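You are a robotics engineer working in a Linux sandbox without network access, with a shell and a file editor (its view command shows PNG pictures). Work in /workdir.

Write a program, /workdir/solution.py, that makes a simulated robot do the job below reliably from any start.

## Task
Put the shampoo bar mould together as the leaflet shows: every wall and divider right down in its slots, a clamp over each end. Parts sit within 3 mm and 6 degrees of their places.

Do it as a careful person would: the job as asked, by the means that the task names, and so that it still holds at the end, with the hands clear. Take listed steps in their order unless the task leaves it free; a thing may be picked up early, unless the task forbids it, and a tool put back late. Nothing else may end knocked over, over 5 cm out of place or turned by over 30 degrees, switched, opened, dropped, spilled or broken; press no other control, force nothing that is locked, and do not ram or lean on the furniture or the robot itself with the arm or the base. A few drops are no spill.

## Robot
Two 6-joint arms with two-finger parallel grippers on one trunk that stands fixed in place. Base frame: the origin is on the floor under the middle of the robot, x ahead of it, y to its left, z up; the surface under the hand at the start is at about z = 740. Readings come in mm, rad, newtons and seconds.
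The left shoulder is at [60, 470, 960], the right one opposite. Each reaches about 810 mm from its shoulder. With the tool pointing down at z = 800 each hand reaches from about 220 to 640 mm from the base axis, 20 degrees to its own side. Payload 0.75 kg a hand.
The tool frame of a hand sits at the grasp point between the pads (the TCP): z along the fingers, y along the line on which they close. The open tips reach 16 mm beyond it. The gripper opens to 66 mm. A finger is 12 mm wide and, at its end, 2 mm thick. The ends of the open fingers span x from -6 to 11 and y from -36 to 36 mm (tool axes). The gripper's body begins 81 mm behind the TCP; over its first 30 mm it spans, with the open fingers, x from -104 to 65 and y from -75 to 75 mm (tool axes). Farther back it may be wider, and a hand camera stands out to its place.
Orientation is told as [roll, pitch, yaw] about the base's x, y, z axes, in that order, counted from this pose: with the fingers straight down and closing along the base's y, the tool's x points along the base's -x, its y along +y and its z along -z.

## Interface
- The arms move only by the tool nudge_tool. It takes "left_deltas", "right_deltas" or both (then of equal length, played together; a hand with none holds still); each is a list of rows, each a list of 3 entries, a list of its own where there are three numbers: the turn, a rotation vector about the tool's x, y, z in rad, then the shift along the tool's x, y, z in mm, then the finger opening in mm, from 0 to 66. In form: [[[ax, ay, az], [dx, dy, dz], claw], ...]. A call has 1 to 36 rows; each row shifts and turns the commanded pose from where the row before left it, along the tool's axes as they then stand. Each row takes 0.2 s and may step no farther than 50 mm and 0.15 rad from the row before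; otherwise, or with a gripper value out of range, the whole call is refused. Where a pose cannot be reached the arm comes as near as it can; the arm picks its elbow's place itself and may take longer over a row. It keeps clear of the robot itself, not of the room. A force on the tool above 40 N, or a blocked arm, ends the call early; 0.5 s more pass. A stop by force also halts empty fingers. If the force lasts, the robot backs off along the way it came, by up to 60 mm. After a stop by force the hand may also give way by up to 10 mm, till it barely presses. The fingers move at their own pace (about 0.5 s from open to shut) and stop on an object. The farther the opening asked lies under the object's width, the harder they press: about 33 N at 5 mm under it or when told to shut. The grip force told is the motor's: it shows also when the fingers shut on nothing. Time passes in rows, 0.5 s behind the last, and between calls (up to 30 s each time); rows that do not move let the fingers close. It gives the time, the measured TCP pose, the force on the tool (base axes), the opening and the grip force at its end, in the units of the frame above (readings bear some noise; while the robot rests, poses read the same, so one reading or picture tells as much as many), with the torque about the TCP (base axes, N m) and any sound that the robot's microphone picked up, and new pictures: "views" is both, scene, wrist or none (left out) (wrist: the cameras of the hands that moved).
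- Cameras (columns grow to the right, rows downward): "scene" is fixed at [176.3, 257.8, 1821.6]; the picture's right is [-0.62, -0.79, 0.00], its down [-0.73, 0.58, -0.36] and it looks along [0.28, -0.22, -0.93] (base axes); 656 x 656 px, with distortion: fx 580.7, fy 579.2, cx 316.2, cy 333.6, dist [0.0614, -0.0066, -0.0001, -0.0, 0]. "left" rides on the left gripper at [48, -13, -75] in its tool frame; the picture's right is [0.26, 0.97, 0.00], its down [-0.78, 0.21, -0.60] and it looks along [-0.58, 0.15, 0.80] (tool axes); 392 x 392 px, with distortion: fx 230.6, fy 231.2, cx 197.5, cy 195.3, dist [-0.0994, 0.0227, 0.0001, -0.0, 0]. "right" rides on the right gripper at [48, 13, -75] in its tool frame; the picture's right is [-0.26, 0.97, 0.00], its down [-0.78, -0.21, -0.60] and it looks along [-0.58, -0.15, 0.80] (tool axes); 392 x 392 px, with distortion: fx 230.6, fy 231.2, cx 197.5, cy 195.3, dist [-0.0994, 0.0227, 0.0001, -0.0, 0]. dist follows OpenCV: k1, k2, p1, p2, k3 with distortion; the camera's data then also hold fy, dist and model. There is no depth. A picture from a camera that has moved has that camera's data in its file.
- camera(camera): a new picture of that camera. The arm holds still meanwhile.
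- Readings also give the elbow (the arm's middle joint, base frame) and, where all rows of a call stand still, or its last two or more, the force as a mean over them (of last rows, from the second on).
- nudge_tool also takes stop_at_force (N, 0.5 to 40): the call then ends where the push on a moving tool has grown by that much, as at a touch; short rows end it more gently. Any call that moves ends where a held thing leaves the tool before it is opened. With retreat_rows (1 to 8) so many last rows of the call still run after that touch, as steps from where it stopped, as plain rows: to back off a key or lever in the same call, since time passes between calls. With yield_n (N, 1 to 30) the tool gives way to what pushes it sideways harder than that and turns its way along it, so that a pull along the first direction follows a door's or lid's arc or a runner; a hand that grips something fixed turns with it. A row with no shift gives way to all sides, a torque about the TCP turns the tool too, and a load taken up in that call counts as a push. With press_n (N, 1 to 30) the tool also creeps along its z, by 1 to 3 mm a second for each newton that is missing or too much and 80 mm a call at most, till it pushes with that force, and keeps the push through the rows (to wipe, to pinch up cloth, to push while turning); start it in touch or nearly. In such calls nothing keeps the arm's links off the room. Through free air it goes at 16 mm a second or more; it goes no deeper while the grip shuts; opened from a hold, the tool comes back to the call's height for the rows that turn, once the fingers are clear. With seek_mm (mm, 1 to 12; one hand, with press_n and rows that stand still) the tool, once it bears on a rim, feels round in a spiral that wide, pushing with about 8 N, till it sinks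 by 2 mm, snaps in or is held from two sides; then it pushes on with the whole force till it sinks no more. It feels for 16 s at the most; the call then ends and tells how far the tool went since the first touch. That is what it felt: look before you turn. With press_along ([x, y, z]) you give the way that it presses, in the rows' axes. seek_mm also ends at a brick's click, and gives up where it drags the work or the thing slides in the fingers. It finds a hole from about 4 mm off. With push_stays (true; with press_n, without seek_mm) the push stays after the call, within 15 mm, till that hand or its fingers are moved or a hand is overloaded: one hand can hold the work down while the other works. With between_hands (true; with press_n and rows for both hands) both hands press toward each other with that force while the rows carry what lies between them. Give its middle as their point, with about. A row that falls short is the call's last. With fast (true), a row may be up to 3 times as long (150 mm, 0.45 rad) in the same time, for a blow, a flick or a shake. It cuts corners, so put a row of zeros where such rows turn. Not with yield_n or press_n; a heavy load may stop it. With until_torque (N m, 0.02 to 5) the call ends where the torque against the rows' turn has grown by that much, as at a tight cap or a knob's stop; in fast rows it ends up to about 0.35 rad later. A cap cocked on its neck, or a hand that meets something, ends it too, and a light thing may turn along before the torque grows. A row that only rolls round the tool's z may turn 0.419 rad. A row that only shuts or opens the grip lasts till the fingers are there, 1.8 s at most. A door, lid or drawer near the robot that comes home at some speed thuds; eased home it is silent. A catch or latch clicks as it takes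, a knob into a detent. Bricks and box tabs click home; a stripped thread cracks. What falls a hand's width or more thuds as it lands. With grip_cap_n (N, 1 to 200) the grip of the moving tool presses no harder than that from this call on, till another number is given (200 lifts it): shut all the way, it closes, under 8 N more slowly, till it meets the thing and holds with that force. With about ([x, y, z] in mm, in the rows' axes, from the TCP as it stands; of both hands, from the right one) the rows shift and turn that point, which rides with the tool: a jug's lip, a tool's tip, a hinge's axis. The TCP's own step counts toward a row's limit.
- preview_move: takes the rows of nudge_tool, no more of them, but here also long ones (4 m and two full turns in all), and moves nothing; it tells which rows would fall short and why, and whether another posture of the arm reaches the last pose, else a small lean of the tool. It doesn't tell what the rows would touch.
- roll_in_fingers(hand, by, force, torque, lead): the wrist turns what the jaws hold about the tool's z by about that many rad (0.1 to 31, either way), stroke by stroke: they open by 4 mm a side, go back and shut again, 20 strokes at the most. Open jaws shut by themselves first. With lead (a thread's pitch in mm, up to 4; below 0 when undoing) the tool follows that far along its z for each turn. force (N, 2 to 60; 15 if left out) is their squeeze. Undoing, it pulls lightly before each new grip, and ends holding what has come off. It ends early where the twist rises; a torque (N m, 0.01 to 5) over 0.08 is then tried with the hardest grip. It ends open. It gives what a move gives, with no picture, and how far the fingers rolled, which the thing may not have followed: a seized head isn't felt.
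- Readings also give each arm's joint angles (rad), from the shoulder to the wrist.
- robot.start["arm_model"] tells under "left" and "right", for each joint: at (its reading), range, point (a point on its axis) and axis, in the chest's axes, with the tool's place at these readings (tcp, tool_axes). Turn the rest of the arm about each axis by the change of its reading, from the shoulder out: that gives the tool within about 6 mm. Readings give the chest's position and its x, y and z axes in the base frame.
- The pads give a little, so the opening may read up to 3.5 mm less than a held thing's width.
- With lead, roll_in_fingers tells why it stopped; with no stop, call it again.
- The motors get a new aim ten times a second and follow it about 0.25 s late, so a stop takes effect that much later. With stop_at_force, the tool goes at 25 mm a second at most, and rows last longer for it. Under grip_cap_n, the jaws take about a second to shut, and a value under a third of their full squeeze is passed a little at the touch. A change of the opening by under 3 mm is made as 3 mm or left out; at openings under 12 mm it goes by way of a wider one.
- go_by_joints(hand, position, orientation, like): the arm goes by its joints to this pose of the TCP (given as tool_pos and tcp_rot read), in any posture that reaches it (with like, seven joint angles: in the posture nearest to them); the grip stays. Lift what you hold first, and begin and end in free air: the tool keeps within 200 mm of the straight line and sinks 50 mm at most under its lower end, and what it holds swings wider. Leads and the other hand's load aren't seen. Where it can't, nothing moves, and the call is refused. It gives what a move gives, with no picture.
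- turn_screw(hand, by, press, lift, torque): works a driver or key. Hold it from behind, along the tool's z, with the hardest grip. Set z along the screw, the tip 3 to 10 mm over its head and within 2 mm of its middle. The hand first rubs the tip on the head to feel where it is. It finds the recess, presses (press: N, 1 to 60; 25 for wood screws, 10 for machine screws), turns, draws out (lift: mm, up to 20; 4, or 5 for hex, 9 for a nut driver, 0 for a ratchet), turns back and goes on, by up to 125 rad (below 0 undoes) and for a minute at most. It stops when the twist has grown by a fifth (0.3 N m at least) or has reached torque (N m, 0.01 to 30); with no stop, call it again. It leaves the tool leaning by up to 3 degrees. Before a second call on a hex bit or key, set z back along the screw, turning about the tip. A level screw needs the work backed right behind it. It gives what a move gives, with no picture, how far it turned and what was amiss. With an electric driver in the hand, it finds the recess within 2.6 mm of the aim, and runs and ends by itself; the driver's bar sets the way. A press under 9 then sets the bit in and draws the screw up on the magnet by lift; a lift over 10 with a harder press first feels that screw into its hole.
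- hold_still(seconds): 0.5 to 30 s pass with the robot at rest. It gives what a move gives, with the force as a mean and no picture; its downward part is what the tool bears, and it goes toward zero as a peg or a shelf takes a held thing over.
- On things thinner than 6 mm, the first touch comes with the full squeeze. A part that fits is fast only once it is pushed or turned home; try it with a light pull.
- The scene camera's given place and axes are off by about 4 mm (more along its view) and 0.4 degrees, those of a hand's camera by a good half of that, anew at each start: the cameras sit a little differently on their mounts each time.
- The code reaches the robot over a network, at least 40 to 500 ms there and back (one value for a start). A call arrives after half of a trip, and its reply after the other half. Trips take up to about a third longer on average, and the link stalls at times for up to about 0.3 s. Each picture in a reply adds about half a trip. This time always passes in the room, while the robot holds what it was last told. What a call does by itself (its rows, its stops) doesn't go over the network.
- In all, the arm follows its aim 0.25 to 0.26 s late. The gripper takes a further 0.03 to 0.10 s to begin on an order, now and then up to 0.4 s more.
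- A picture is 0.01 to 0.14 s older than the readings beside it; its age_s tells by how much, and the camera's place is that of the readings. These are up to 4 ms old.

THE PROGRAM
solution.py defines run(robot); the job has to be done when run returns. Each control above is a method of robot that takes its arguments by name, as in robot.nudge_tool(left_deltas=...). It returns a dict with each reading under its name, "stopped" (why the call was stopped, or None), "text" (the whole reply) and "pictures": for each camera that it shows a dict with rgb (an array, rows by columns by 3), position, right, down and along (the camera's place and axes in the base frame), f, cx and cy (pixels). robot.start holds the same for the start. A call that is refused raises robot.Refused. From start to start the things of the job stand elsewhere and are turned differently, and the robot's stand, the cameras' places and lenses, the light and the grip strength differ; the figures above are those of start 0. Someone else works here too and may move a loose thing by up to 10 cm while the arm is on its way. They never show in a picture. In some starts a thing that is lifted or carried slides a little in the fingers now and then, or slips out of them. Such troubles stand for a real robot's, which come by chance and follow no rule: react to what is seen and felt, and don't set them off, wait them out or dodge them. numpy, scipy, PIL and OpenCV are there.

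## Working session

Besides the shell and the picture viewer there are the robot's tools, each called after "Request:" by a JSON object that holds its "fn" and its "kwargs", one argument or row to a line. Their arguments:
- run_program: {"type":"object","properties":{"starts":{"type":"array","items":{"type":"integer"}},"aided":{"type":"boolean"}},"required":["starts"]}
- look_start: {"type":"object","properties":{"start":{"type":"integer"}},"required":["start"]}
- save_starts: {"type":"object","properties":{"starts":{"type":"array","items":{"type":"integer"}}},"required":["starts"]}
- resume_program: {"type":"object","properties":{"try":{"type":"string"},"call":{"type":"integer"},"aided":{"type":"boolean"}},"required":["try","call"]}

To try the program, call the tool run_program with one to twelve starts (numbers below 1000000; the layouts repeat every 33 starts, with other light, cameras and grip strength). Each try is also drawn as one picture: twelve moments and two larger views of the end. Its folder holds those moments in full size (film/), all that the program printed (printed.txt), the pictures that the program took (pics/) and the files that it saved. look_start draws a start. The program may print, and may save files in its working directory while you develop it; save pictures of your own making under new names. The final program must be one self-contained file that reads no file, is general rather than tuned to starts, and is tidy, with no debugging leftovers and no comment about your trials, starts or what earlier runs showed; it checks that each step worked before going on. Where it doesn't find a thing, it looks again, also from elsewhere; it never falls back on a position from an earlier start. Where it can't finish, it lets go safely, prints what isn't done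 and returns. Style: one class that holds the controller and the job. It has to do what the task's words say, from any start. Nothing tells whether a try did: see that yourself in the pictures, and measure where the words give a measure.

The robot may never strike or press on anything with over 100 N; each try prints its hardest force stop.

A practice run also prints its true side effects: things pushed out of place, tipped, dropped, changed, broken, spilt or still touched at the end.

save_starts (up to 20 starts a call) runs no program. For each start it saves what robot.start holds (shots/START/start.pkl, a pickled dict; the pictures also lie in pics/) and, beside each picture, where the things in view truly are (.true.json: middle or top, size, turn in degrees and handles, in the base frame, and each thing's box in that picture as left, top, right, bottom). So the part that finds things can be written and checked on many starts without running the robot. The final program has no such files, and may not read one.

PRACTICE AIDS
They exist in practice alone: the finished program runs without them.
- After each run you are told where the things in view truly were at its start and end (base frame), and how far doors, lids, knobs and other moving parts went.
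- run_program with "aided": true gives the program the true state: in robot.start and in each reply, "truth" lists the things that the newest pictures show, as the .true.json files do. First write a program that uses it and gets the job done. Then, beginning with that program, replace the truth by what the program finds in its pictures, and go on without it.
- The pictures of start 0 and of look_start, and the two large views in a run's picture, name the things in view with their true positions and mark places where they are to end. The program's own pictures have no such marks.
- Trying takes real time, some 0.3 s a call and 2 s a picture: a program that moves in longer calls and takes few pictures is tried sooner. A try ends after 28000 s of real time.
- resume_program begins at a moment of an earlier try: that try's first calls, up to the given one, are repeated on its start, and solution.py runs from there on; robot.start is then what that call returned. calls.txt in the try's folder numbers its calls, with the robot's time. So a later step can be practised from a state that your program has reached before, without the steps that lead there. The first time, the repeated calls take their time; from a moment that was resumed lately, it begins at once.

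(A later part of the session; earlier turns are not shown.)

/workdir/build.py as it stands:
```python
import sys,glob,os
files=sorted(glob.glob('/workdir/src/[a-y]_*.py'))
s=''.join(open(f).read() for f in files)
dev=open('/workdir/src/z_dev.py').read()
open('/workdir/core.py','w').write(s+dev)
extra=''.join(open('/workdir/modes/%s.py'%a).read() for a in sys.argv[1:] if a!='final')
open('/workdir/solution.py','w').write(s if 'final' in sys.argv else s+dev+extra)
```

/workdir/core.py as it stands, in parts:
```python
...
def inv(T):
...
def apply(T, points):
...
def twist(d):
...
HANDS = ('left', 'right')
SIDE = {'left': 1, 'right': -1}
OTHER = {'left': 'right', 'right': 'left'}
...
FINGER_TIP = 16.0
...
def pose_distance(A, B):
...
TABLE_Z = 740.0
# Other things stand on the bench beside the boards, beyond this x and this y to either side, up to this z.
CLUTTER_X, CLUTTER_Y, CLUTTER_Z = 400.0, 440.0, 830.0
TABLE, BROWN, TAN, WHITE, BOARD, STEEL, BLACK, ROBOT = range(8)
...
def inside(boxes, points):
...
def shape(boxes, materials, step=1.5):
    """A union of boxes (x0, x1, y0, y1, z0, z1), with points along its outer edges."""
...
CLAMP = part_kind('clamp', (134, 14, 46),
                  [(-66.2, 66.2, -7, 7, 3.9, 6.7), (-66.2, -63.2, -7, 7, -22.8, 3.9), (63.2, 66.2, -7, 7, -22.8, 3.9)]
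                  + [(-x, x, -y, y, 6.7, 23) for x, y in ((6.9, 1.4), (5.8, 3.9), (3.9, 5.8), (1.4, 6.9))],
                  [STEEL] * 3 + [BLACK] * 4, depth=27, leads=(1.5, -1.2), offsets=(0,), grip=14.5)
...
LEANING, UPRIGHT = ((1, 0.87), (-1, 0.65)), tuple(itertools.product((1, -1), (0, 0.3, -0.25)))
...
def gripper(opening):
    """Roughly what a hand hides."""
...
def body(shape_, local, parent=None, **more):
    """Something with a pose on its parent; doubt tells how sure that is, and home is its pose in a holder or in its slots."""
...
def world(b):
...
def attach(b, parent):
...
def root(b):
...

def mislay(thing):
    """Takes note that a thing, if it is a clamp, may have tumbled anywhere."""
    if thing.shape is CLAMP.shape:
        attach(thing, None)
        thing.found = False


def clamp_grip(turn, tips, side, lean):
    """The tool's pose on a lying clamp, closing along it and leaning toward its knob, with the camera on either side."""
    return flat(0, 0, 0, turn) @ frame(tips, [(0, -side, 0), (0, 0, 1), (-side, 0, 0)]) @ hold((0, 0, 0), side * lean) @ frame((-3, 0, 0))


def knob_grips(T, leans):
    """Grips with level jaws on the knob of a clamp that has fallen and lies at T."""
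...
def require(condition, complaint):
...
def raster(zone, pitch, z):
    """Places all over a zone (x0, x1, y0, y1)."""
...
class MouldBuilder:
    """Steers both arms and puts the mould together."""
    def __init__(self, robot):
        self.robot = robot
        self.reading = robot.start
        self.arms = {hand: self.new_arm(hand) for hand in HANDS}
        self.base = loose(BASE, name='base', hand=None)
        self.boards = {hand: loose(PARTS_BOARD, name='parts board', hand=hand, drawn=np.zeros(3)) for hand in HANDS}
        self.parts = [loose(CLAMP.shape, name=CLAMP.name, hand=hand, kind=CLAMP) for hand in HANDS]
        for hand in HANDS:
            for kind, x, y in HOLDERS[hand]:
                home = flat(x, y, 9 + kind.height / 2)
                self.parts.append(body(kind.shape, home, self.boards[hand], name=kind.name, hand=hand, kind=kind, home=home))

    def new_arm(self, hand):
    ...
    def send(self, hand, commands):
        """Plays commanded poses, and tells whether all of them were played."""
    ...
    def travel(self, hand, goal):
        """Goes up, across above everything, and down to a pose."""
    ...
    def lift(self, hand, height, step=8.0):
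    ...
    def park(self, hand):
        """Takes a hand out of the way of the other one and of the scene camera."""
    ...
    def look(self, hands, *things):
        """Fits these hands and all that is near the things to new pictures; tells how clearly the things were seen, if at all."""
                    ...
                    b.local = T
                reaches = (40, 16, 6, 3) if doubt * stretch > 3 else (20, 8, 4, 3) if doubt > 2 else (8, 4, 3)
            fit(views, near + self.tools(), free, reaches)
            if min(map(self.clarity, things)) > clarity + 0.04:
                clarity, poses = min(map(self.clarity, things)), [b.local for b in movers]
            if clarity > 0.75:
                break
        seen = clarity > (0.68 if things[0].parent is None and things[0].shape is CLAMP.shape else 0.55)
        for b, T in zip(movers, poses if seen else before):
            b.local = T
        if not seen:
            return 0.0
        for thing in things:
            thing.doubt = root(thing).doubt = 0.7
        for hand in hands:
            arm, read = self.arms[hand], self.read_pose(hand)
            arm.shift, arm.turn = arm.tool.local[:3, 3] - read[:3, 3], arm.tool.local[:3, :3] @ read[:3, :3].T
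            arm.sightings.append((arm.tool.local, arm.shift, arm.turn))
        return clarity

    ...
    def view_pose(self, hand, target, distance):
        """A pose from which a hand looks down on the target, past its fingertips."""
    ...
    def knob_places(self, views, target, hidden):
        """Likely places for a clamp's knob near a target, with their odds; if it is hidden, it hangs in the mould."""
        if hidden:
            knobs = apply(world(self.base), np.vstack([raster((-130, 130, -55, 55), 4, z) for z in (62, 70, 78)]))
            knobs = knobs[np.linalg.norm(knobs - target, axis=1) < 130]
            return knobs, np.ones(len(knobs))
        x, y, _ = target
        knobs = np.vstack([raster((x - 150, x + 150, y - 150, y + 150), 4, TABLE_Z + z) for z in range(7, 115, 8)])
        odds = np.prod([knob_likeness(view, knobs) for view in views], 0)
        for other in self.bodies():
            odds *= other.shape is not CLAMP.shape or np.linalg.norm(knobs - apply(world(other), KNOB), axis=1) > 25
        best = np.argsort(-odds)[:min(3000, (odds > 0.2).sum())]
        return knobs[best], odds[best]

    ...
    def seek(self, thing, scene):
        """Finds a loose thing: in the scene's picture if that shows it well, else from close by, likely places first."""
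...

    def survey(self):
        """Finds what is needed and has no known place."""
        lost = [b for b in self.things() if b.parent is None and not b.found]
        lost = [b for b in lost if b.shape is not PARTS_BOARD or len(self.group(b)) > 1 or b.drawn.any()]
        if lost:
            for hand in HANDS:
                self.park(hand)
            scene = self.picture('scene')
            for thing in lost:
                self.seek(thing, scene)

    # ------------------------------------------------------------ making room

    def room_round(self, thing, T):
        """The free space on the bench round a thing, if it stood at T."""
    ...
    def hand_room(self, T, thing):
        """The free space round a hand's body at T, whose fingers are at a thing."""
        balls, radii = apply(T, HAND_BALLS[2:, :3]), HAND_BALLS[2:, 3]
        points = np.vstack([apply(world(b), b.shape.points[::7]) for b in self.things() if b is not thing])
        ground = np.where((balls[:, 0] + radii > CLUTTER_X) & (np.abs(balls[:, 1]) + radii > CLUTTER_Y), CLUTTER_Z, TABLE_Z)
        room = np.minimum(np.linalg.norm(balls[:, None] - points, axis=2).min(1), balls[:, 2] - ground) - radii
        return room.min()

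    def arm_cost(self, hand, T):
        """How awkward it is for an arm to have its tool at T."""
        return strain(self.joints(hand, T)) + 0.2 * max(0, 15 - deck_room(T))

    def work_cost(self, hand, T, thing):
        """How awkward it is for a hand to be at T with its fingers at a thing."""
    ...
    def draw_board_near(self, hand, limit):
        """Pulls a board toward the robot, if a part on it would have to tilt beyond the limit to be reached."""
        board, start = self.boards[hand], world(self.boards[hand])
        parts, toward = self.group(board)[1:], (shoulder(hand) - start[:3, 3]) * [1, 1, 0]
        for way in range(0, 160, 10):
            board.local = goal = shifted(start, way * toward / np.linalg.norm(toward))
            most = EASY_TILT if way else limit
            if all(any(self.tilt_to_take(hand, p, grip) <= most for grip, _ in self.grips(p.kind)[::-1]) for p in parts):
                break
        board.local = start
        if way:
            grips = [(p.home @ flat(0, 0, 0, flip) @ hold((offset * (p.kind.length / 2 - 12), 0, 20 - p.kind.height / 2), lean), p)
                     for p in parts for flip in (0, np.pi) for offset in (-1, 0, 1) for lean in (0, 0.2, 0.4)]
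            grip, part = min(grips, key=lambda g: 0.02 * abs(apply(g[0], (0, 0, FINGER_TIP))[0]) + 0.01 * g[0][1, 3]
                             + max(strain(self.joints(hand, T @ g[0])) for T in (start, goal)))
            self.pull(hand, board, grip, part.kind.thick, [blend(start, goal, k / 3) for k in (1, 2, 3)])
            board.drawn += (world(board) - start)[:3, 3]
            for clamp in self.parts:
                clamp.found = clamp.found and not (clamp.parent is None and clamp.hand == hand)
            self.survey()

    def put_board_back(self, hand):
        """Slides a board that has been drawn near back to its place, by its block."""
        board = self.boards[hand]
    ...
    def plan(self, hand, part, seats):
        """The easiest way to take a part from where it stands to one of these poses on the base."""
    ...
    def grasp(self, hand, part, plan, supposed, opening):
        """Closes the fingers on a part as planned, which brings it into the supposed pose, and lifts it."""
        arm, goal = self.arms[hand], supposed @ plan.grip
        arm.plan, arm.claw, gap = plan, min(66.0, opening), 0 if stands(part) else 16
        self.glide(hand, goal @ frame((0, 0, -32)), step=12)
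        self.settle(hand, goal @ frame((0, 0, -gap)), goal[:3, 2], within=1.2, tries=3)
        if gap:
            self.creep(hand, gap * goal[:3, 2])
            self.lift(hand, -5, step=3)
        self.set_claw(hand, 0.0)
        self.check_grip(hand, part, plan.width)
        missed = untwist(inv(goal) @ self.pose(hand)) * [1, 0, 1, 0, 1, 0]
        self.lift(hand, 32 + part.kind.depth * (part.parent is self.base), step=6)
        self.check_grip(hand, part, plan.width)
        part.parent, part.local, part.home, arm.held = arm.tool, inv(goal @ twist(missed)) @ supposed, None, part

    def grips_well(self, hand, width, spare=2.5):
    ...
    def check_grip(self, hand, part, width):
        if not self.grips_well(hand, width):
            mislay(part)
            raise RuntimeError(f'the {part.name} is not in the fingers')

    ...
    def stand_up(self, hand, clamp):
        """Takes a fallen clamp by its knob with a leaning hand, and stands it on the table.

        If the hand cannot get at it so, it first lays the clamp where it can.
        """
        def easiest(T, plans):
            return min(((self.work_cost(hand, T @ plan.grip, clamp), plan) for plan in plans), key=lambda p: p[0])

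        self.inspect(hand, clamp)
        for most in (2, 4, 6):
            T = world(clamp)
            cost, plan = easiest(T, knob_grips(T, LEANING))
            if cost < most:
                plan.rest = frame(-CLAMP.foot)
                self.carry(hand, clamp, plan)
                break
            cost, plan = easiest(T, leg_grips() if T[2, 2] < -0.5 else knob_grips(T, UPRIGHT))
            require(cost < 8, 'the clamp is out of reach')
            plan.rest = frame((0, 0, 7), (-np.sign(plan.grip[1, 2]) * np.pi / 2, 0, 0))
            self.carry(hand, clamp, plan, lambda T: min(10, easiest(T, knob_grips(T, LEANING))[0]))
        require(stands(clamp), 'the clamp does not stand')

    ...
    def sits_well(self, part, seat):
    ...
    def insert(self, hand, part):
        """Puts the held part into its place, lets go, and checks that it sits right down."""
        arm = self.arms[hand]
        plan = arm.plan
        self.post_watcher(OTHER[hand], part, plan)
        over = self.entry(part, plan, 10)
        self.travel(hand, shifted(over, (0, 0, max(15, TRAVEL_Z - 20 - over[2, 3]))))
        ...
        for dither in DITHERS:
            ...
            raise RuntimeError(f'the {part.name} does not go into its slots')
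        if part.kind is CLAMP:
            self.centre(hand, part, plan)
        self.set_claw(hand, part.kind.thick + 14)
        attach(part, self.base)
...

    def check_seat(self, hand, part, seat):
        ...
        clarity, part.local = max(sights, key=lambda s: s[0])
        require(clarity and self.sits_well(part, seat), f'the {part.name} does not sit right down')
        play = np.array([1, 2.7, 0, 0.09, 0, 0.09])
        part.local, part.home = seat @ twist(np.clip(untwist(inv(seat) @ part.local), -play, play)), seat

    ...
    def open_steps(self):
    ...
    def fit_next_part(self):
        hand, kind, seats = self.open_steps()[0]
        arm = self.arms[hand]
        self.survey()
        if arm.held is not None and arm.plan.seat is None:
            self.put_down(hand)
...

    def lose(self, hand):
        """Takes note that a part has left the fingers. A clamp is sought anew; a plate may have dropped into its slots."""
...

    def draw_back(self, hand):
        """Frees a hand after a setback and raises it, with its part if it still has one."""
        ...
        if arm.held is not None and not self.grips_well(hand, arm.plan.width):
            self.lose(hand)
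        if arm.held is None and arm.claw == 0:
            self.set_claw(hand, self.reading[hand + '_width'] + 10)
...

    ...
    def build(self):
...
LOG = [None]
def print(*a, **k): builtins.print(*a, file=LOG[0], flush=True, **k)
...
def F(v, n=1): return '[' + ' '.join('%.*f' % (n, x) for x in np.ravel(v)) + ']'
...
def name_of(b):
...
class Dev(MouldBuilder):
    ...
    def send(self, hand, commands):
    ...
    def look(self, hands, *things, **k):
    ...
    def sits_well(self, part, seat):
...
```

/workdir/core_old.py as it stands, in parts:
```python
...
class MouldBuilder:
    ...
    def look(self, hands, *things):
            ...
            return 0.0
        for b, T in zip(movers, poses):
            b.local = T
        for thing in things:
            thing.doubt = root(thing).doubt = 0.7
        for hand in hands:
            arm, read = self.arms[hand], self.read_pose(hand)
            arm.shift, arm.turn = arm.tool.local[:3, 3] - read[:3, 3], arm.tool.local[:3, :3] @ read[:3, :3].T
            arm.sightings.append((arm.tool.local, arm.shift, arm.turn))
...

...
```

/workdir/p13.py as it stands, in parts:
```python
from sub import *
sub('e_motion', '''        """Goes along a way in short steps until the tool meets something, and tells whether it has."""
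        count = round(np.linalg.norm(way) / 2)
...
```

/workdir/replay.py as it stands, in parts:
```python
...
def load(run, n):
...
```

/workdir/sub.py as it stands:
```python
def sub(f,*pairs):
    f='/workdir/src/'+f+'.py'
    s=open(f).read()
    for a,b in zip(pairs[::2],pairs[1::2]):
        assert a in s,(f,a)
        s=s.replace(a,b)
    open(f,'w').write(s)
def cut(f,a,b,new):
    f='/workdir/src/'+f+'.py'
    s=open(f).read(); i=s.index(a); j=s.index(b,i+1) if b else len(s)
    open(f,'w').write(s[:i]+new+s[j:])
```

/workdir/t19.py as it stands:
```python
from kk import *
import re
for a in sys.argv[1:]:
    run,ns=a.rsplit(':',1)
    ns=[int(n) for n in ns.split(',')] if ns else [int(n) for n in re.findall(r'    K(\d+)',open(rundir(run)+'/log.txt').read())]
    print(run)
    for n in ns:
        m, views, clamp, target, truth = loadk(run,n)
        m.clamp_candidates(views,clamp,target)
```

View /workdir/v/m.png

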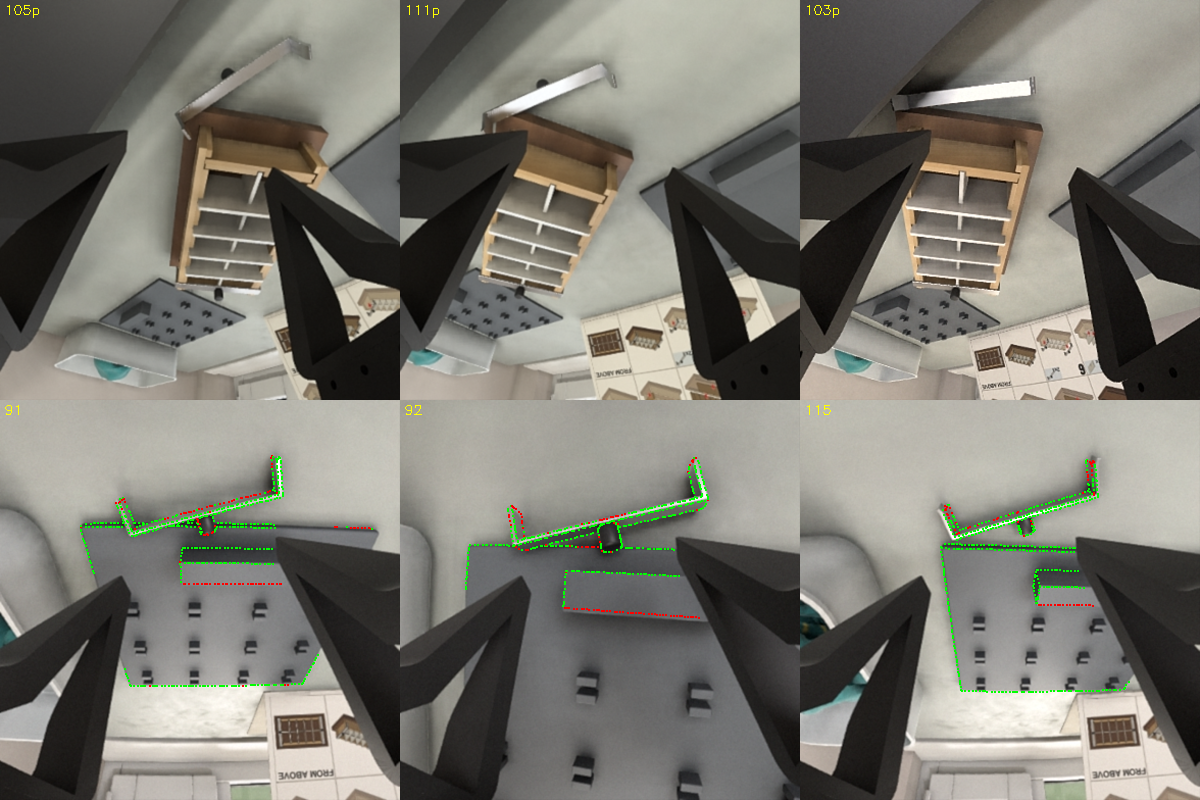

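```bash
cd /workdir && cat > p19.py <<'E'
from sub import *
sub('c_parts',
'''# Other things stand on the bench beside the boards, beyond this x and this y to either side, up to this z.
CLUTTER_X, CLUTTER_Y, CLUTTER_Z = 400.0, 440.0, 830.0''',
'''# Other things may stand on the bench beyond this x, this far outward from a board's middle, and up to this z.
CLUTTER_X, CLUTTER_Y, CLUTTER_Z = 400.0, 165.0, 830.0''')
cut('c_parts','def mislay(','def clamp_grip(','''def mislay(part):
    """Takes note that a part has to be sought anew."""
    attach(part, None)
    part.found = False


''')
sub('e_motion',
'''hand=hand, kind=CLAMP) for hand in HANDS]''','''hand=hand, kind=CLAMP, seat=None) for hand in HANDS]''',
'''                self.parts.append(body(kind.shape, home, self.boards[hand], name=kind.name, hand=hand, kind=kind, home=home))''',
'''                self.parts.append(body(kind.shape, home, self.boards[hand], name=kind.name, hand=hand, kind=kind,
                                       home=home, holder=home, seat=None))''')
sub('f_find',
'''        for b, T in zip(movers, poses if seen else before):
            b.local = T
        if not seen:
            return 0.0
''','''        for b, T in zip(movers, poses):
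            b.local = T
        if not seen or apply(world(things[0]), things[0].shape.points)[:, 2].min() < TABLE_Z - 20:
            for b, T in zip(movers, before):
                b.local = T
            return 0.0
''',
'''            mislay(thing)
            root(thing).found = False
''','''            if thing.shape is CLAMP.shape:
                mislay(thing)
            root(thing).found = False
''',
'''with their odds; if it is hidden, it hangs in the mould."""
        if hidden:
            knobs = apply(world(self.base), np.vstack([raster((-130, 130, -55, 55), 4, z) for z in (62, 70, 78)]))
''','''with their odds. A hidden one is on the table or hangs in the mould."""
        x, y, _ = target
        zone = x - 150, x + 150, y - 150, y + 150
        if hidden:
            knobs = apply(world(self.base), np.vstack([raster((-130, 130, -55, 55), 4, z) for z in (62, 70, 78)]))
            knobs = np.vstack([knobs, raster(zone, 4, TABLE_Z + 10)])
''',
'''        x, y, _ = target
        knobs = np.vstack([raster((x - 150, x + 150, y - 150, y + 150), 4, TABLE_Z + z) for z in range(7, 115, 8)])
''','''        knobs = np.vstack([raster(zone, 4, TABLE_Z + z) for z in range(7, 115, 8)])
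''',
'''    def survey(self):''','''    def seek_plate(self, part):
        """Finds a wall or a divider that has left the fingers, if it has dropped into its holder or into its slots."""
        hand, last = part.hand, part.local
        self.park(OTHER[hand])
        self.arms[hand].claw = 66.0
        places = (self.boards[hand], part.holder), (self.base, part.seat)
        for carrier, T in sorted(places, key=lambda p: pose_distance(world(p[0]) @ p[1], last)):
            self.travel(hand, self.view_pose(hand, (world(carrier) @ T)[:3, 3], 220))
            part.parent, part.local, part.home, part.doubt = carrier, T, None, 5.0
            if self.look([hand], part) > 0.62 and (part.local - T)[2, 3] > -6:
                part.home = T if carrier is not self.base or self.sits_well(part, T) else None
                return
            part.parent, part.local = None, last
        raise RuntimeError(f'the {part.name} has fallen where it cannot be taken')

    def survey(self):''',
'''            for thing in lost:
                self.seek(thing, scene)
''','''            for thing in lost:
                if hasattr(thing, 'holder'):
                    self.seek_plate(thing)
                else:
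                    self.seek(thing, scene)
''')
sub('g_job',
'''        ground = np.where((balls[:, 0] + radii > CLUTTER_X) & (np.abs(balls[:, 1]) + radii > CLUTTER_Y), CLUTTER_Z, TABLE_Z)
''','''        outward = np.max([SIDE[hand] * (balls[:, 1] - world(board)[1, 3]) for hand, board in self.boards.items()], 0)
        ground = np.where((balls[:, 0] + radii > CLUTTER_X) & (outward + radii > CLUTTER_Y), CLUTTER_Z, TABLE_Z)
''',
'''    def arm_cost(''','''    def fingers_blocked(self, T, thing):
        """Whether something stands in the way of the fingers at T, which are open round a thing."""
        points = np.vstack([apply(world(b), b.shape.points[::3]) for b in self.things() if b is not thing])
        points = points[points[:, 2] > apply(T, (0, 0, FINGER_TIP))[2] + 4]
        return inside(gripper(34).boxes + [[-4], [4]], apply(inv(T), points)).any()

    def arm_cost(''',
'''            return min(((self.work_cost(hand, T @ plan.grip, clamp), plan) for plan in plans), key=lambda p: p[0])
''','''            costs = [self.work_cost(hand, T @ plan.grip, clamp) + 6 * self.fingers_blocked(T @ plan.grip, clamp) for plan in plans]
            return min(costs), plans[np.argmin(costs)]
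''',
'''            require(cost < 8, 'the clamp is out of reach')''','''            require(cost < 12, 'the clamp is out of reach')''',
'''        part.parent, part.local, part.home, arm.held = arm.tool, inv(goal @ twist(missed)) @ supposed, None, part
''','''        part.parent, part.local, arm.held = arm.tool, inv(goal @ twist(missed)) @ supposed, part
        part.home, part.seat = None, plan.seat
''',
'''            mislay(part)
            raise RuntimeError(f'the {part.name} is not in the fingers')''','''            if part.kind is CLAMP:
                mislay(part)
            raise RuntimeError(f'the {part.name} is not in the fingers')''',
'''        require(clarity and self.sits_well(part, seat), f'the {part.name} does not sit right down')
''','''        if not clarity:
            mislay(part)
        require(clarity and self.sits_well(part, seat), f'the {part.name} does not sit right down')
''',
'''        hand, kind, seats = self.open_steps()[0]
        arm = self.arms[hand]
        self.survey()
''','''        self.survey()
        hand, kind, seats = self.open_steps()[0]
        arm = self.arms[hand]
''',
'''            self.lose(hand)
''','''            mislay(arm.held)
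            arm.held = None
''')
cut('g_job','    def lose(','    def draw_back(','')
E
python p19.py && python build.py && cat > modes/slip.py <<'E'

class Dropper(Dev):
    """drops parts early in the lift, as the real slip-outs do"""
    fuse = None
    def grasp(self, hand, part, plan, *a):
        super().grasp(hand, part, plan, *a)
        rng = np.random.default_rng(int(self.reading['time_s'] * 10))
        key = (hand, name_of(part))
        if key not in DONE and (part.kind is CLAMP and plan.seat is not None or part.kind is not CLAMP and rng.random() < PLATES):
            DONE.add(key)
            self.lift(hand, rng.uniform(0, 60), step=15)
            arm = self.arms[hand]
            print('== DROP', hand, name_of(part), F(world(arm.held)[:3, 3], 0))
            for arm.claw in (plan.width + 6, 0.0):
                self.send(hand, [arm.command] * 2)
            raise RuntimeError('dropped')
DONE, PLATES = set(), 0.12
def run(robot):
    LOG[0] = open('log.txt', 'w')
    DONE.clear()
    m = Dropper(robot)
    m.build()
    print('== end t', m.reading['time_s'], 'fitted', sum(map(m.fitted, m.parts)))
E
python t19.py 34:146:105,111 34:174:103,106 | cut -c1-130; python - <<'E'
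import sys; sys.path.insert(0,'/workdir')
from replay import *
for n in (91,115):
    m,hands,things=load('34:183',n); c=things[0]; MouldBuilder.look(m,hands,c); T=world(c)
    for L in (LEANING,UPRIGHT):
        print(n,[(round(m.work_cost('right',T@p.grip,c),1),int(m.fingers_blocked(T@p.grip,c))) for p in knob_grips(T,L)])
for run,n in (('33:146',92),('32:133',87),('32:141',77),('32:150',91),('29:118',102),('29:125',98),('29:117',104)):
    m,hands,things=load(run,n); c=things[0]; MouldBuilder.look(m,hands,c); T=world(c)
    print(run,[[(float(round(m.work_cost(hands[0],T@p.grip,c),1)),int(m.fingers_blocked(T@p.grip,c))) for p in knob_grips(T,L)] for L in (LEANING,UPRIGHT)])
E
```

```text
34:146
    K105 at [260 106] [0.66 0.61] abs [-12.2 2.7 1.0] dyaw 2 tilt 157 up [-0.06 0.05 -1.00] 45s
    K111 at [308 192] [0.73 0.69] abs [-13.2 -3.2 -0.5] dyaw 2 tilt 157 up [-0.06 -0.03 -1.00] 38s
34:174
    K103 at [290 159] [0.83 0.66] abs [10.9 0.5 -1.0] dyaw -2 tilt 163 up [0.04 0.19 -0.98] 17s
    K106 at [276 97] [0.84 0.59] abs [11.5 0.1 -1.0] dyaw -2 tilt 163 up [0.05 0.11 -0.99] 20s
91 [(np.float64(100.1), 1), (0.0, 1)]
91 [(np.float64(100.1), 0), (np.float64(100.1), 0), (np.float64(100.0), 0), (0.0, 0), (0.0, 1), (np.float64(1.4), 0)]
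115 [(np.float64(103.5), 1), (np.float64(1.8), 1)]
115 [(np.float64(100.1), 0), (np.float64(100.1), 1), (np.float64(100.0), 0), (0.0, 1), (0.0, 1), (np.float64(100.0), 0)]
33:146 [[(100.0, 0), (0.0, 0)], [(100.0, 0), (0.8, 0), (101.1, 0), (1.5, 0), (0.0, 0), (101.1, 0)]]
32:133 [[(105.7, 0), (104.5, 0)], [(0.0, 0), (100.1, 0), (0.0, 0), (0.8, 0), (100.1, 0), (100.0, 0)]]
32:141 [[(101.0, 0), (100.8, 0)], [(0.0, 0), (1.1, 0), (0.0, 0), (0.0, 0), (1.2, 0), (0.3, 0)]]
32:150 [[(22.5, 0), (22.9, 0)], [(3.7, 0), (7.6, 0), (5.7, 0), (3.9, 0), (11.2, 0), (5.2, 0)]]
29:118 [[(100.4, 0), (100.4, 0)], [(0.0, 0), (0.0, 0), (0.0, 0), (0.0, 0), (0.1, 0), (0.0, 0)]]
29:125 [[(125.8, 0), (127.1, 0)], [(4.5, 0), (10.5, 0), (4.6, 0), (6.0, 0), (15.2, 0), (4.3, 0)]]
29:117 [[(22.5, 0), (22.9, 0)], [(3.5, 0), (7.5, 0), (5.4, 0), (3.8, 0), (11.2, 0), (5.0, 0)]]
```

```bash
cd /workdir && sed -i 's/set(), 0.12/set(), 0.08/' modes/slip.py && python build.py slip && python -c "import solution"
```

```text
(no output)
```

Request:
{"fn": "run_program", "kwargs": {
  "starts": [156,183,157,158,159,161,162,163,164,165],
  "aided": true
}}

```text
start 156: the program ran to its end; ended at 1087 s after 573 calls; force stops 0; side effects: none; picture: runs/035_start156/film.png
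truly, at the start (base frame, mm): mould base middle [563.0, 68.0, 752.0], turned -84.0 degrees; mould side middle [520.0, 375.0, 780.0], turned -90.0 degrees; mould end middle [649.0, -175.0, 774.0], turned -90.0 degrees; mould clamp middle [420.0, -208.0, 771.0], turned 37.0 degrees; mould side middle [585.0, 375.0, 780.0], turned -90.0 degrees; mould end middle [647.0, -319.0, 774.0], turned -90.0 degrees; mould clamp middle [427.0, 450.0, 767.0], turned -113.0 degrees; long divider middle [655.0, 375.0, 774.0], turned -90.0 degrees; short divider middle [514.0, -173.0, 780.0], turned -90.0 degrees; short divider middle [512.0, -317.0, 780.0], turned -90.0 degrees; short divider middle [579.0, -174.0, 780.0], turned -90.0 degrees; short divider middle [577.0, -318.0, 780.0], turned -90.0 degrees; parts board middle [548.0, -246.0, 759.0], turned -90.0 degrees
truly, at the end (base frame, mm): mould base middle [404.0, 54.0, 752.0], turned -63.0 degrees; mould side middle [453.0, 81.0, 783.0], turned 118.0 degrees; mould end middle [355.0, 149.0, 789.0], turned -153.0 degrees; mould clamp middle [452.0, -38.0, 810.0], turned 27.0 degrees; mould side middle [354.0, 29.0, 783.0], turned -62.0 degrees; mould end middle [453.0, -38.0, 789.0], turned 27.0 degrees; mould clamp middle [356.0, 147.0, 810.0], turned -153.0 degrees; long divider middle [404.0, 56.0, 789.0], turned -62.0 degrees; short divider middle [432.0, 2.0, 795.0], turned 27.0 degrees; short divider middle [413.0, 38.0, 795.0], turned 27.0 degrees; short divider middle [395.0, 73.0, 795.0], turned -153.0 degrees; short divider middle [376.0, 109.0, 795.0], turned 27.0 degrees

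start 183: the program ran to its end; ended at 1128 s after 671 calls; force stops 0; side effects: none; picture: runs/035_start183/film.png
truly, at the start (base frame, mm): mould base middle [515.0, -44.0, 752.0], turned 28.0 degrees; mould side middle [504.0, 263.0, 780.0], turned -97.0 degrees; mould end middle [649.0, -268.0, 774.0], turned -89.0 degrees; mould clamp middle [374.0, -386.0, 763.0], turned -82.0 degrees; mould side middle [569.0, 256.0, 780.0], turned -97.0 degrees; mould end middle [652.0, -412.0, 774.0], turned -89.0 degrees; mould clamp middle [457.0, 379.0, 756.0], turned 119.0 degrees; long divider middle [639.0, 248.0, 774.0], turned -97.0 degrees; short divider middle [514.0, -270.0, 780.0], turned -89.0 degrees; short divider middle [517.0, -414.0, 780.0], turned -89.0 degrees; short divider middle [579.0, -269.0, 780.0], turned -89.0 degrees; short divider middle [582.0, -413.0, 780.0], turned -89.0 degrees; parts board middle [551.0, -342.0, 759.0], turned -89.0 degrees; parts board middle [539.0, 259.0, 759.0], turned -97.0 degrees
truly, at the end (base frame, mm): mould base middle [357.0, -8.0, 752.0], turned -49.0 degrees; mould side middle [399.0, 29.0, 783.0], turned 131.0 degrees; mould end middle [288.0, 72.0, 789.0], turned -139.0 degrees; mould clamp middle [426.0, -87.0, 810.0], turned 41.0 degrees; mould side middle [314.0, -44.0, 783.0], turned -49.0 degrees; mould end middle [426.0, -87.0, 789.0], turned 41.0 degrees; mould clamp middle [288.0, 71.0, 810.0], turned -139.0 degrees; long divider middle [357.0, -7.0, 789.0], turned -49.0 degrees; short divider middle [397.0, -53.0, 795.0], turned 41.0 degrees; short divider middle [370.0, -23.0, 795.0], turned 41.0 degrees; short divider middle [344.0, 8.0, 795.0], turned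 41.0 degrees; short divider middle [318.0, 38.0, 795.0], turned 41.0 degrees

start 157: the program ran to its end; ended at 1171 s after 650 calls; force stops 0; side effects: none; picture: runs/035_start157/film.png
truly, at the start (base frame, mm): mould base middle [492.0, -56.0, 752.0], turned 9.0 degrees; mould side middle [507.0, 275.0, 780.0], turned -94.0 degrees; mould end middle [655.0, -263.0, 774.0], turned -90.0 degrees; mould clamp middle [440.0, -353.0, 774.0], turned -80.0 degrees; mould side middle [572.0, 270.0, 780.0], turned -94.0 degrees; mould end middle [655.0, -407.0, 774.0], turned -90.0 degrees; mould clamp middle [434.0, 344.0, 767.0], turned -133.0 degrees; long divider middle [642.0, 265.0, 774.0], turned -94.0 degrees; short divider middle [520.0, -263.0, 780.0], turned -90.0 degrees; short divider middle [520.0, -407.0, 780.0], turned -90.0 degrees; short divider middle [585.0, -263.0, 780.0], turned -90.0 degrees; short divider middle [585.0, -407.0, 780.0], turned -90.0 degrees; parts board middle [555.0, -335.0, 759.0], turned -90.0 degrees; parts board middle [542.0, 273.0, 759.0], turned -94.0 degrees
truly, at the end (base frame, mm): mould base middle [363.0, -10.0, 752.0], turned -51.0 degrees; mould side middle [407.0, 24.0, 783.0], turned 129.0 degrees; mould end middle [298.0, 72.0, 789.0], turned -142.0 degrees; mould clamp middle [429.0, -92.0, 810.0], turned 38.0 degrees; mould side middle [319.0, -45.0, 783.0], turned -52.0 degrees; mould end middle [429.0, -92.0, 789.0], turned 38.0 degrees; mould clamp middle [298.0, 71.0, 810.0], turned -142.0 degrees; long divider middle [363.0, -9.0, 789.0], turned -51.0 degrees; short divider middle [401.0, -57.0, 795.0], turned 38.0 degrees; short divider middle [376.0, -25.0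, 795.0], turned 38.0 degrees; short divider middle [351.0, 6.0, 795.0], turned -142.0 degrees; short divider middle [326.0, 37.0, 795.0], turned 38.0 degrees

start 158: the program ran to its end; ended at 956 s after 573 calls; force stops 0; side effects: none; picture: runs/035_start158/film.png
truly, at the start (base frame, mm): mould base middle [517.0, 31.0, 752.0], turned -7.0 degrees; mould side middle [515.0, 370.0, 780.0], turned -86.0 degrees; mould end middle [659.0, -177.0, 774.0], turned -90.0 degrees; mould clamp middle [364.0, -214.0, 763.0], turned -64.0 degrees; mould side middle [580.0, 375.0, 780.0], turned -86.0 degrees; mould end middle [660.0, -321.0, 774.0], turned -90.0 degrees; mould clamp middle [365.0, 415.0, 763.0], turned -89.0 degrees; long divider middle [650.0, 379.0, 774.0], turned -86.0 degrees; short divider middle [524.0, -178.0, 780.0], turned -90.0 degrees; short divider middle [525.0, -322.0, 780.0], turned -90.0 degrees; short divider middle [589.0, -177.0, 780.0], turned -90.0 degrees; short divider middle [590.0, -321.0, 780.0], turned -90.0 degrees; parts board middle [560.0, -250.0, 759.0], turned -90.0 degrees; parts board middle [550.0, 373.0, 759.0], turned -86.0 degrees
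truly, at the end (base frame, mm): mould base middle [364.0, 66.0, 752.0], turned -47.0 degrees; mould side middle [404.0, 104.0, 783.0], turned 133.0 degrees; mould end middle [292.0, 143.0, 789.0], turned -137.0 degrees; mould clamp middle [435.0, -11.0, 810.0], turned -137.0 degrees; mould side middle [323.0, 28.0, 783.0], turned -47.0 degrees; mould end middle [436.0, -11.0, 789.0], turned 43.0 degrees; mould clamp middle [292.0, 142.0, 810.0], turned -137.0 degrees; long divider middle [363.0, 67.0, 789.0], turned -47.0 degrees; short divider middle [404.0, 22.0, 795.0], turned 43.0 degrees; short divider middle [377.0, 52.0, 795.0], turned 43.0 degrees; short divider middle [349.0, 81.0, 795.0], turned -137.0 degrees; short divider middle [322.0, 110.0, 795.0], turned 43.0 degrees

start 159: the program ran to its end; ended at 830 s after 537 calls; force stops 0; side effects: none; picture: runs/035_start159/film.png
truly, at the start (base frame, mm): mould base middle [478.0, 60.0, 752.0], turned -173.0 degrees; mould side middle [489.0, 382.0, 780.0], turned -90.0 degrees; mould end middle [658.0, -191.0, 774.0], turned -93.0 degrees; mould clamp middle [455.0, -254.0, 774.0], turned -93.0 degrees; mould side middle [554.0, 382.0, 780.0], turned -90.0 degrees; mould end middle [651.0, -335.0, 774.0], turned -93.0 degrees; mould clamp middle [379.0, 467.0, 767.0], turned 179.0 degrees; long divider middle [624.0, 381.0, 774.0], turned -90.0 degrees; short divider middle [523.0, -185.0, 780.0], turned -93.0 degrees; short divider middle [516.0, -329.0, 780.0], turned -93.0 degrees; short divider middle [588.0, -188.0, 780.0], turned -93.0 degrees; short divider middle [581.0, -332.0, 780.0], turned -93.0 degrees; parts board middle [555.0, -259.0, 759.0], turned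 -93.0 degrees
truly, at the end (base frame, mm): mould base middle [375.0, 52.0, 752.0], turned 129.0 degrees; mould side middle [419.0, 87.0, 783.0], turned 129.0 degrees; mould end middle [310.0, 135.0, 789.0], turned -141.0 degrees; mould clamp middle [441.0, -30.0, 810.0], turned -143.0 degrees; mould side middle [331.0, 18.0, 783.0], turned -51.0 degrees; mould clamp middle [309.0, 135.0, 810.0], turned -141.0 degrees; long divider middle [376.0, 53.0, 789.0], turned -51.0 degrees; short divider middle [413.0, 6.0, 795.0], turned -141.0 degrees; short divider middle [388.0, 37.0, 795.0], turned 39.0 degrees; short divider middle [363.0, 69.0, 795.0], turned -141.0 degrees; short divider middle [338.0, 100.0, 795.0], turned 39.0 degrees

start 161: the program ran to its end; ended at 334 s after 170 calls; force stops 0; side effects: none; picture: runs/035_start161/film.png
truly, at the start (base frame, mm): mould base middle [528.0, -29.0, 752.0], turned -12.0 degrees; mould side middle [514.0, 267.0, 780.0], turned -89.0 degrees; mould end middle [655.0, -263.0, 774.0], turned -90.0 degrees; mould clamp middle [367.0, -340.0, 767.0], turned 16.0 degrees; mould side middle [579.0, 267.0, 780.0], turned -89.0 degrees; mould end middle [655.0, -407.0, 774.0], turned -90.0 degrees; mould clamp middle [441.0, 317.0, 774.0], turned 119.0 degrees; long divider middle [649.0, 268.0, 774.0], turned -89.0 degrees; short divider middle [520.0, -263.0, 780.0], turned -90.0 degrees; short divider middle [520.0, -407.0, 780.0], turned -90.0 degrees; short divider middle [585.0, -263.0, 780.0], turned -90.0 degrees; short divider middle [585.0, -407.0, 780.0], turned -90.0 degrees; parts board middle [555.0, -335.0, 759.0], turned -90.0 degrees; parts board middle [549.0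, 267.0, 759.0], turned -89.0 degrees
truly, at the end (base frame, mm): mould base middle [360.0, -5.0, 752.0], turned -52.0 degrees; mould side middle [540.0, 269.0, 767.0], turned -89.0 degrees; mould end middle [655.0, -263.0, 774.0], turned -90.0 degrees; mould clamp middle [367.0, -340.0, 767.0], turned 16.0 degrees; mould side middle [579.0, 267.0, 780.0], turned -89.0 degrees; mould end middle [655.0, -407.0, 774.0], turned -90.0 degrees; mould clamp middle [441.0, 317.0, 774.0], turned 119.0 degrees; long divider middle [649.0, 268.0, 774.0], turned -89.0 degrees; short divider middle [520.0, -263.0, 780.0], turned -90.0 degrees; short divider middle [520.0, -407.0, 780.0], turned -90.0 degrees; short divider middle [585.0, -263.0, 780.0], turned -90.0 degrees; short divider middle [585.0, -407.0, 780.0], turned -90.0 degrees

start 162: the program ran to its end; ended at 1713 s after 790 calls; force stops 0; side effects: none; picture: runs/035_start162/film.png
truly, at the start (base frame, mm): mould base middle [503.0, -24.0, 752.0], turned 162.0 degrees; mould side middle [509.0, 265.0, 780.0], turned -96.0 degrees; mould end middle [651.0, -269.0, 774.0], turned -90.0 degrees; mould clamp middle [426.0, -379.0, 772.0], turned -34.0 degrees; mould side middle [574.0, 259.0, 780.0], turned -96.0 degrees; mould end middle [650.0, -413.0, 774.0], turned -90.0 degrees; mould clamp middle [416.0, 354.0, 767.0], turned -10.0 degrees; long divider middle [644.0, 252.0, 774.0], turned -96.0 degrees; short divider middle [516.0, -268.0, 780.0], turned -90.0 degrees; short divider middle [515.0, -412.0, 780.0], turned -90.0 degrees; short divider middle [581.0, -268.0, 780.0], turned -90.0 degrees; short divider middle [580.0, -412.0, 780.0], turned -90.0 degrees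; parts board middle [550.0, -340.0, 759.0], turned -90.0 degrees
truly, at the end (base frame, mm): mould base middle [361.0, -3.0, 752.0], turned 134.0 degrees; mould side middle [401.0, 36.0, 783.0], turned 134.0 degrees; mould end middle [289.0, 74.0, 789.0], turned -136.0 degrees; mould clamp middle [433.0, -79.0, 810.0], turned 43.0 degrees; mould side middle [320.0, -42.0, 783.0], turned -46.0 degrees; mould end middle [434.0, -79.0, 789.0], turned 43.0 degrees; mould clamp middle [289.0, 72.0, 810.0], turned 44.0 degrees; long divider middle [361.0, -3.0, 789.0], turned -46.0 degrees; short divider middle [403.0, -46.0, 795.0], turned 44.0 degrees; short divider middle [375.0, -17.0, 795.0], turned 44.0 degrees; short divider middle [347.0, 12.0, 795.0], turned 44.0 degrees; short divider middle [320.0, 41.0, 795.0], turned 44.0 degrees

start 163: the program ran to its end; ended at 1354 s after 738 calls; force stops 0; side effects: none; picture: runs/035_start163/film.png
truly, at the start (base frame, mm): mould base middle [560.0, -26.0, 752.0], turned -92.0 degrees; mould side middle [506.0, 286.0, 780.0], turned -96.0 degrees; mould end middle [657.0, -270.0, 774.0], turned -91.0 degrees; mould clamp middle [432.0, -335.0, 772.0], turned 148.0 degrees; mould side middle [570.0, 279.0, 780.0], turned -96.0 degrees; mould end middle [655.0, -414.0, 774.0], turned -91.0 degrees; mould clamp middle [420.0, 384.0, 763.0], turned -121.0 degrees; long divider middle [640.0, 272.0, 774.0], turned -96.0 degrees; short divider middle [522.0, -268.0, 780.0], turned -91.0 degrees; short divider middle [520.0, -412.0, 780.0], turned -91.0 degrees; short divider middle [587.0, -269.0, 780.0], turned -91.0 degrees; short divider middle [585.0, -413.0, 780.0], turned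 -91.0 degrees; parts board middle [556.0, -341.0, 759.0], turned -91.0 degrees; parts board middle [540.0, 282.0, 759.0], turned -96.0 degrees; teal t-shirt middle [556.0, -618.0, 776.0], its own corners (two of the hem, then the upper outer ends) [[569.0, -700.0, 746.0], [552.0, -631.0, 745.0], [660.0, -571.0, 745.0], [481.0, -675.0, 745.0]], the middle of its top edge [581.0, -540.0, 750.0], 19% lying open; laundry tub middle [565.0, -626.0, 782.0], turned -90.0 degrees
truly, at the end (base frame, mm): mould base middle [337.0, -31.0, 752.0], turned -50.0 degrees; mould side middle [380.0, 5.0, 783.0], turned 130.0 degrees; mould end middle [404.0, -112.0, 789.0], turned 40.0 degrees; mould clamp middle [404.0, -111.0, 810.0], turned -141.0 degrees; mould side middle [294.0, -67.0, 783.0], turned -50.0 degrees; mould end middle [269.0, 50.0, 789.0], turned -140.0 degrees; mould clamp middle [269.0, 50.0, 810.0], turned 40.0 degrees; long divider middle [337.0, -32.0, 789.0], turned -50.0 degrees; short divider middle [375.0, -78.0, 795.0], turned 40.0 degrees; short divider middle [350.0, -47.0, 795.0], turned 40.0 degrees; short divider middle [324.0, -16.0, 795.0], turned 40.0 degrees; short divider middle [298.0, 15.0, 795.0], turned 40.0 degrees

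start 164: the program ran to its end; ended at 1281 s after 734 calls; force stops 0; side effects: none; picture: runs/035_start164/film.png
truly, at the start (base frame, mm): mould base middle [523.0, 38.0, 752.0], turned -23.0 degrees; mould side middle [524.0, 340.0, 780.0], turned -91.0 degrees; mould end middle [655.0, -213.0, 774.0], turned -90.0 degrees; mould clamp middle [357.0, -258.0, 763.0], turned -69.0 degrees; mould side middle [589.0, 340.0, 780.0], turned -91.0 degrees; mould end middle [655.0, -357.0, 774.0], turned -90.0 degrees; mould clamp middle [390.0, 336.0, 767.0], turned -141.0 degrees; long divider middle [659.0, 339.0, 774.0], turned -91.0 degrees; short divider middle [520.0, -213.0, 780.0], turned -90.0 degrees; short divider middle [520.0, -357.0, 780.0], turned -90.0 degrees; short divider middle [585.0, -213.0, 780.0], turned -90.0 degrees; short divider middle [585.0, -357.0, 780.0], turned -90.0 degrees; parts board middle [559.0, 340.0, 759.0], turned -91.0 degrees; parts board middle [555.0, -285.0, 759.0], turned -90.0 degrees
truly, at the end (base frame, mm): mould base middle [363.0, -1.0, 752.0], turned -50.0 degrees; mould side middle [406.0, 36.0, 783.0], turned 130.0 degrees; mould end middle [295.0, 79.0, 789.0], turned -140.0 degrees; mould clamp middle [431.0, -80.0, 810.0], turned -140.0 degrees; mould side middle [320.0, -36.0, 783.0], turned -50.0 degrees; mould end middle [430.0, -81.0, 789.0], turned 40.0 degrees; mould clamp middle [296.0, 79.0, 810.0], turned 40.0 degrees; long divider middle [363.0, -1.0, 789.0], turned -50.0 degrees; short divider middle [401.0, -47.0, 795.0], turned 40.0 degrees; short divider middle [375.0, -16.0, 795.0], turned 40.0 degrees; short divider middle [349.0, 14.0, 795.0], turned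 -140.0 degrees; short divider middle [324.0, 45.0, 795.0], turned 40.0 degrees

start 165: the program ran to its end; ended at 1197 s after 592 calls; force stops 0; side effects: none; picture: runs/035_start165/film.png
truly, at the start (base frame, mm): mould base middle [481.0, 50.0, 752.0], turned -28.0 degrees; mould side middle [501.0, 375.0, 780.0], turned -88.0 degrees; mould end middle [649.0, -188.0, 774.0], turned -90.0 degrees; mould clamp middle [448.0, -259.0, 774.0], turned -90.0 degrees; mould side middle [566.0, 377.0, 780.0], turned -88.0 degrees; mould end middle [648.0, -332.0, 774.0], turned -90.0 degrees; mould clamp middle [435.0, 411.0, 774.0], turned 72.0 degrees; long divider middle [636.0, 380.0, 774.0], turned -88.0 degrees; short divider middle [514.0, -187.0, 780.0], turned -90.0 degrees; short divider middle [513.0, -331.0, 780.0], turned -90.0 degrees; short divider middle [579.0, -187.0, 780.0], turned -90.0 degrees; short divider middle [578.0, -331.0, 780.0], turned -90.0 degrees; parts board middle [548.0, -259.0, 759.0], turned -90.0 degrees; parts board middle [536.0, 376.0, 759.0], turned -88.0 degrees
truly, at the end (base frame, mm): mould base middle [369.0, 44.0, 752.0], turned -45.0 degrees; mould side middle [409.0, 83.0, 783.0], turned 135.0 degrees; mould end middle [295.0, 118.0, 789.0], turned -135.0 degrees; mould clamp middle [444.0, -31.0, 810.0], turned -135.0 degrees; mould side middle [330.0, 4.0, 783.0], turned -45.0 degrees; mould end middle [445.0, -31.0, 789.0], turned 45.0 degrees; mould clamp middle [296.0, 116.0, 810.0], turned -135.0 degrees; long divider middle [370.0, 43.0, 789.0], turned -45.0 degrees; short divider middle [413.0, 1.0, 795.0], turned 45.0 degrees; short divider middle [384.0, 29.0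, 795.0], turned 45.0 degrees; short divider middle [356.0, 57.0, 795.0], turned -135.0 degrees; short divider middle [328.0, 86.0, 795.0], turned 45.0 degrees
```

```bash
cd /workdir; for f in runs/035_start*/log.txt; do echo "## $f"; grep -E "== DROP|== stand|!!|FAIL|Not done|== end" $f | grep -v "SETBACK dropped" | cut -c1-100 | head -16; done
```

```text
## runs/035_start156/log.txt
  !! NOT IN1 short near [-2.1 2.1 50.3] far [-1.7 1.9 59.0] F [-2 -6 8] # slip [-0.2 0.4 3.4 -0.1 0.
== DROP right clamp [415 -207 854]
  !! thud 740.7
== stand up right
== DROP left clamp [423 447 801]
== end t 1087.2 fitted 11
## runs/035_start157/log.txt
  !! SETBACK the clamp is not in the fingers t 607.6 L 77 l w 65.9 z 944 r w 25.0 z 794
  !! SETBACK the clamp is not in the fingers t 662.8 L 83 l w 65.9 z 941 r w 25.6 z 796
== DROP right clamp [446 -339 812]
== stand up right
    L95 FAIL clamp 0.00 abs [14.8 8.0 11.7] dyaw 1 tilt 9 # board 195/239 *clamp 163/254 1.9s right 
  !! SETBACK the clamp is not where it was t 792.2 L 95 l w 65.9 z 975 r w 66.1 z 875
== DROP left clamp [426 346 838]
== stand up left
== end t 1171.3 fitted 11
## runs/035_start158/log.txt
== DROP left long [652 374 828]
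== DROP right clamp [361 -210 815]
== DROP left clamp [368 411 807]
== end t 955.6 fitted 11
## runs/035_start159/log.txt
== DROP right short [584 -325 815]
== DROP right clamp [452 -246 844]
== DROP left clamp [375 469 845]
== end t 829.7 fitted 11
## runs/035_start161/log.txt
== DROP left side [508 272 822]
    L24 FAIL side 0.00 abs [-30.6 -0.7 13.0] dyaw -0 tilt 90 # board 168/196 clamp 96/102 *side 86/2
  !! SETBACK the side wall has fallen where it cannot be taken t 162.3 L 25 l w 66.1 z 927 r w 66.1 
    L27 FAIL side 0.00 abs [-30.6 -0.7 13.0] dyaw -0 tilt 90 # board 176/203 clamp 100/107 *side 81/
    L28 FAIL side 0.00 rel [-101.7 255.7 16.0] # base 333/333 *side 85/208 1.9s left jump [0.0 0.0 0
  !! SETBACK the side wall has fallen where it cannot be taken t 185.2 L 28 l w 66.1 z 921 r w 66.1 
    L30 FAIL side 0.00 abs [-30.6 -0.7 13.0] dyaw -0 tilt 90 # board 174/205 clamp 98/108 *side 106/
    L31 FAIL side 0.00 rel [-101.7 255.7 16.0] # base 398/398 *side 87/212 1.6s left jump [0.0 0.0 0
  !! SETBACK the side wall has fallen where it cannot be taken t 207.4 L 31 l w 66.1 z 920 r w 66.1 
    L33 FAIL side 0.00 abs [-30.6 -0.7 13.0] dyaw -0 tilt 90 # board 157/187 clamp 94/99 *side 81/21
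    L34 FAIL side 0.00 rel [-101.7 255.7 16.0] # base 400/401 *side 86/214 2.0s left jump [0.0 0.0 0
  !! SETBACK the side wall has fallen where it cannot be taken t 230.0 L 34 l w 66.1 z 920 r w 66.1 
    L36 FAIL side 0.00 abs [-30.6 -0.7 13.0] dyaw -0 tilt 90 # board 161/189 clamp 93/100 *side 84/2
    L37 FAIL side 0.00 rel [-101.6 255.7 16.0] # base 258/258 *side 162/214 2.0s left jump [0.0 0.0 
  !! SETBACK the side wall has fallen where it cannot be taken t 253.6 L 37 l w 66.1 z 920 r w 66.1 
    L39 FAIL side 0.00 abs [-30.6 -0.7 13.0] dyaw -0 tilt 90 # board 169/199 clamp 95/103 *side 83/1
## runs/035_start162/log.txt
== stand up right
  !! SETBACK the clamp is not in the fingers t 814.0 L 79 l w 66.1 z 967 r w 0.0 z 801
== DROP right clamp [425 -368 812]
== stand up right
  !! SETBACK the clamp is not in the fingers t 958.6 L 91 l w 66.1 z 975 r w 0.0 z 782
== stand up right
  !! SETBACK the clamp is not in the fingers t 1026.4 L 97 l w 66.1 z 976 r w 0.0 z 781
== stand up right
  !! SETBACK the clamp is not in the fingers t 1093.2 L 103 l w 66.1 z 976 r w 0.0 z 780
== stand up right
  !! SETBACK the clamp is not in the fingers t 1160.0 L 109 l w 66.1 z 976 r w 0.0 z 779
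== stand up right
== DROP left clamp [407 359 839]
== stand up left
== end t 1712.9 fitted 11
## runs/035_start163/log.txt
== DROP right short [584 -427 831]
== stand up right
  !! SETBACK the clamp is not in the fingers t 687.7 L 84 l w 66.0 z 963 r w 0.0 z 802
== DROP right clamp [432 -344 850]
== stand up right
  !! SETBACK the clamp is not in the fingers t 990.5 L 107 l w 66.0 z 971 r w 0.0 z 760
== stand up right
== DROP left clamp [425 378 799]
== end t 1354.3 fitted 11
## runs/035_start164/log.txt
  !! NOT down 10s near [-0.2 0.6 0.2] far [0.1 0.1 12.7] F [8 -17 -1] # slip [0.7 0.0 1.5 0.3 -1.5 0
  !! NOT IN2 end near [1.1 1.6 50.0] far [1.1 2.0 50.3] F [-5 -6 3] # slip [-1.0 0.3 -1.4 0.0 0.5 0.
== DROP right short [528 -356 828]
== DROP right clamp [363 -248 805]
== DROP left clamp [391 338 806]
== stand up left
  !! SETBACK the clamp is not in the fingers t 1063.8 L 124 l w 0.0 z 775 r w 66.0 z 968
== stand up left
== end t 1281.2 fitted 11
## runs/035_start165/log.txt
== DROP right clamp [452 -261 858]
== DROP left clamp [433 413 804]
== stand up left
== end t 1196.4 fitted 11
## runs/035_start183/log.txt
== DROP right clamp [377 -389 837]
== stand up right
  !! SETBACK the clamp is not in the fingers t 698.6 L 87 l w 66.0 z 964 r w 0.0 z 770
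== stand up right
== stand up left
== DROP left clamp [275 245 827]
== end t 1127.5 fitted 11
```

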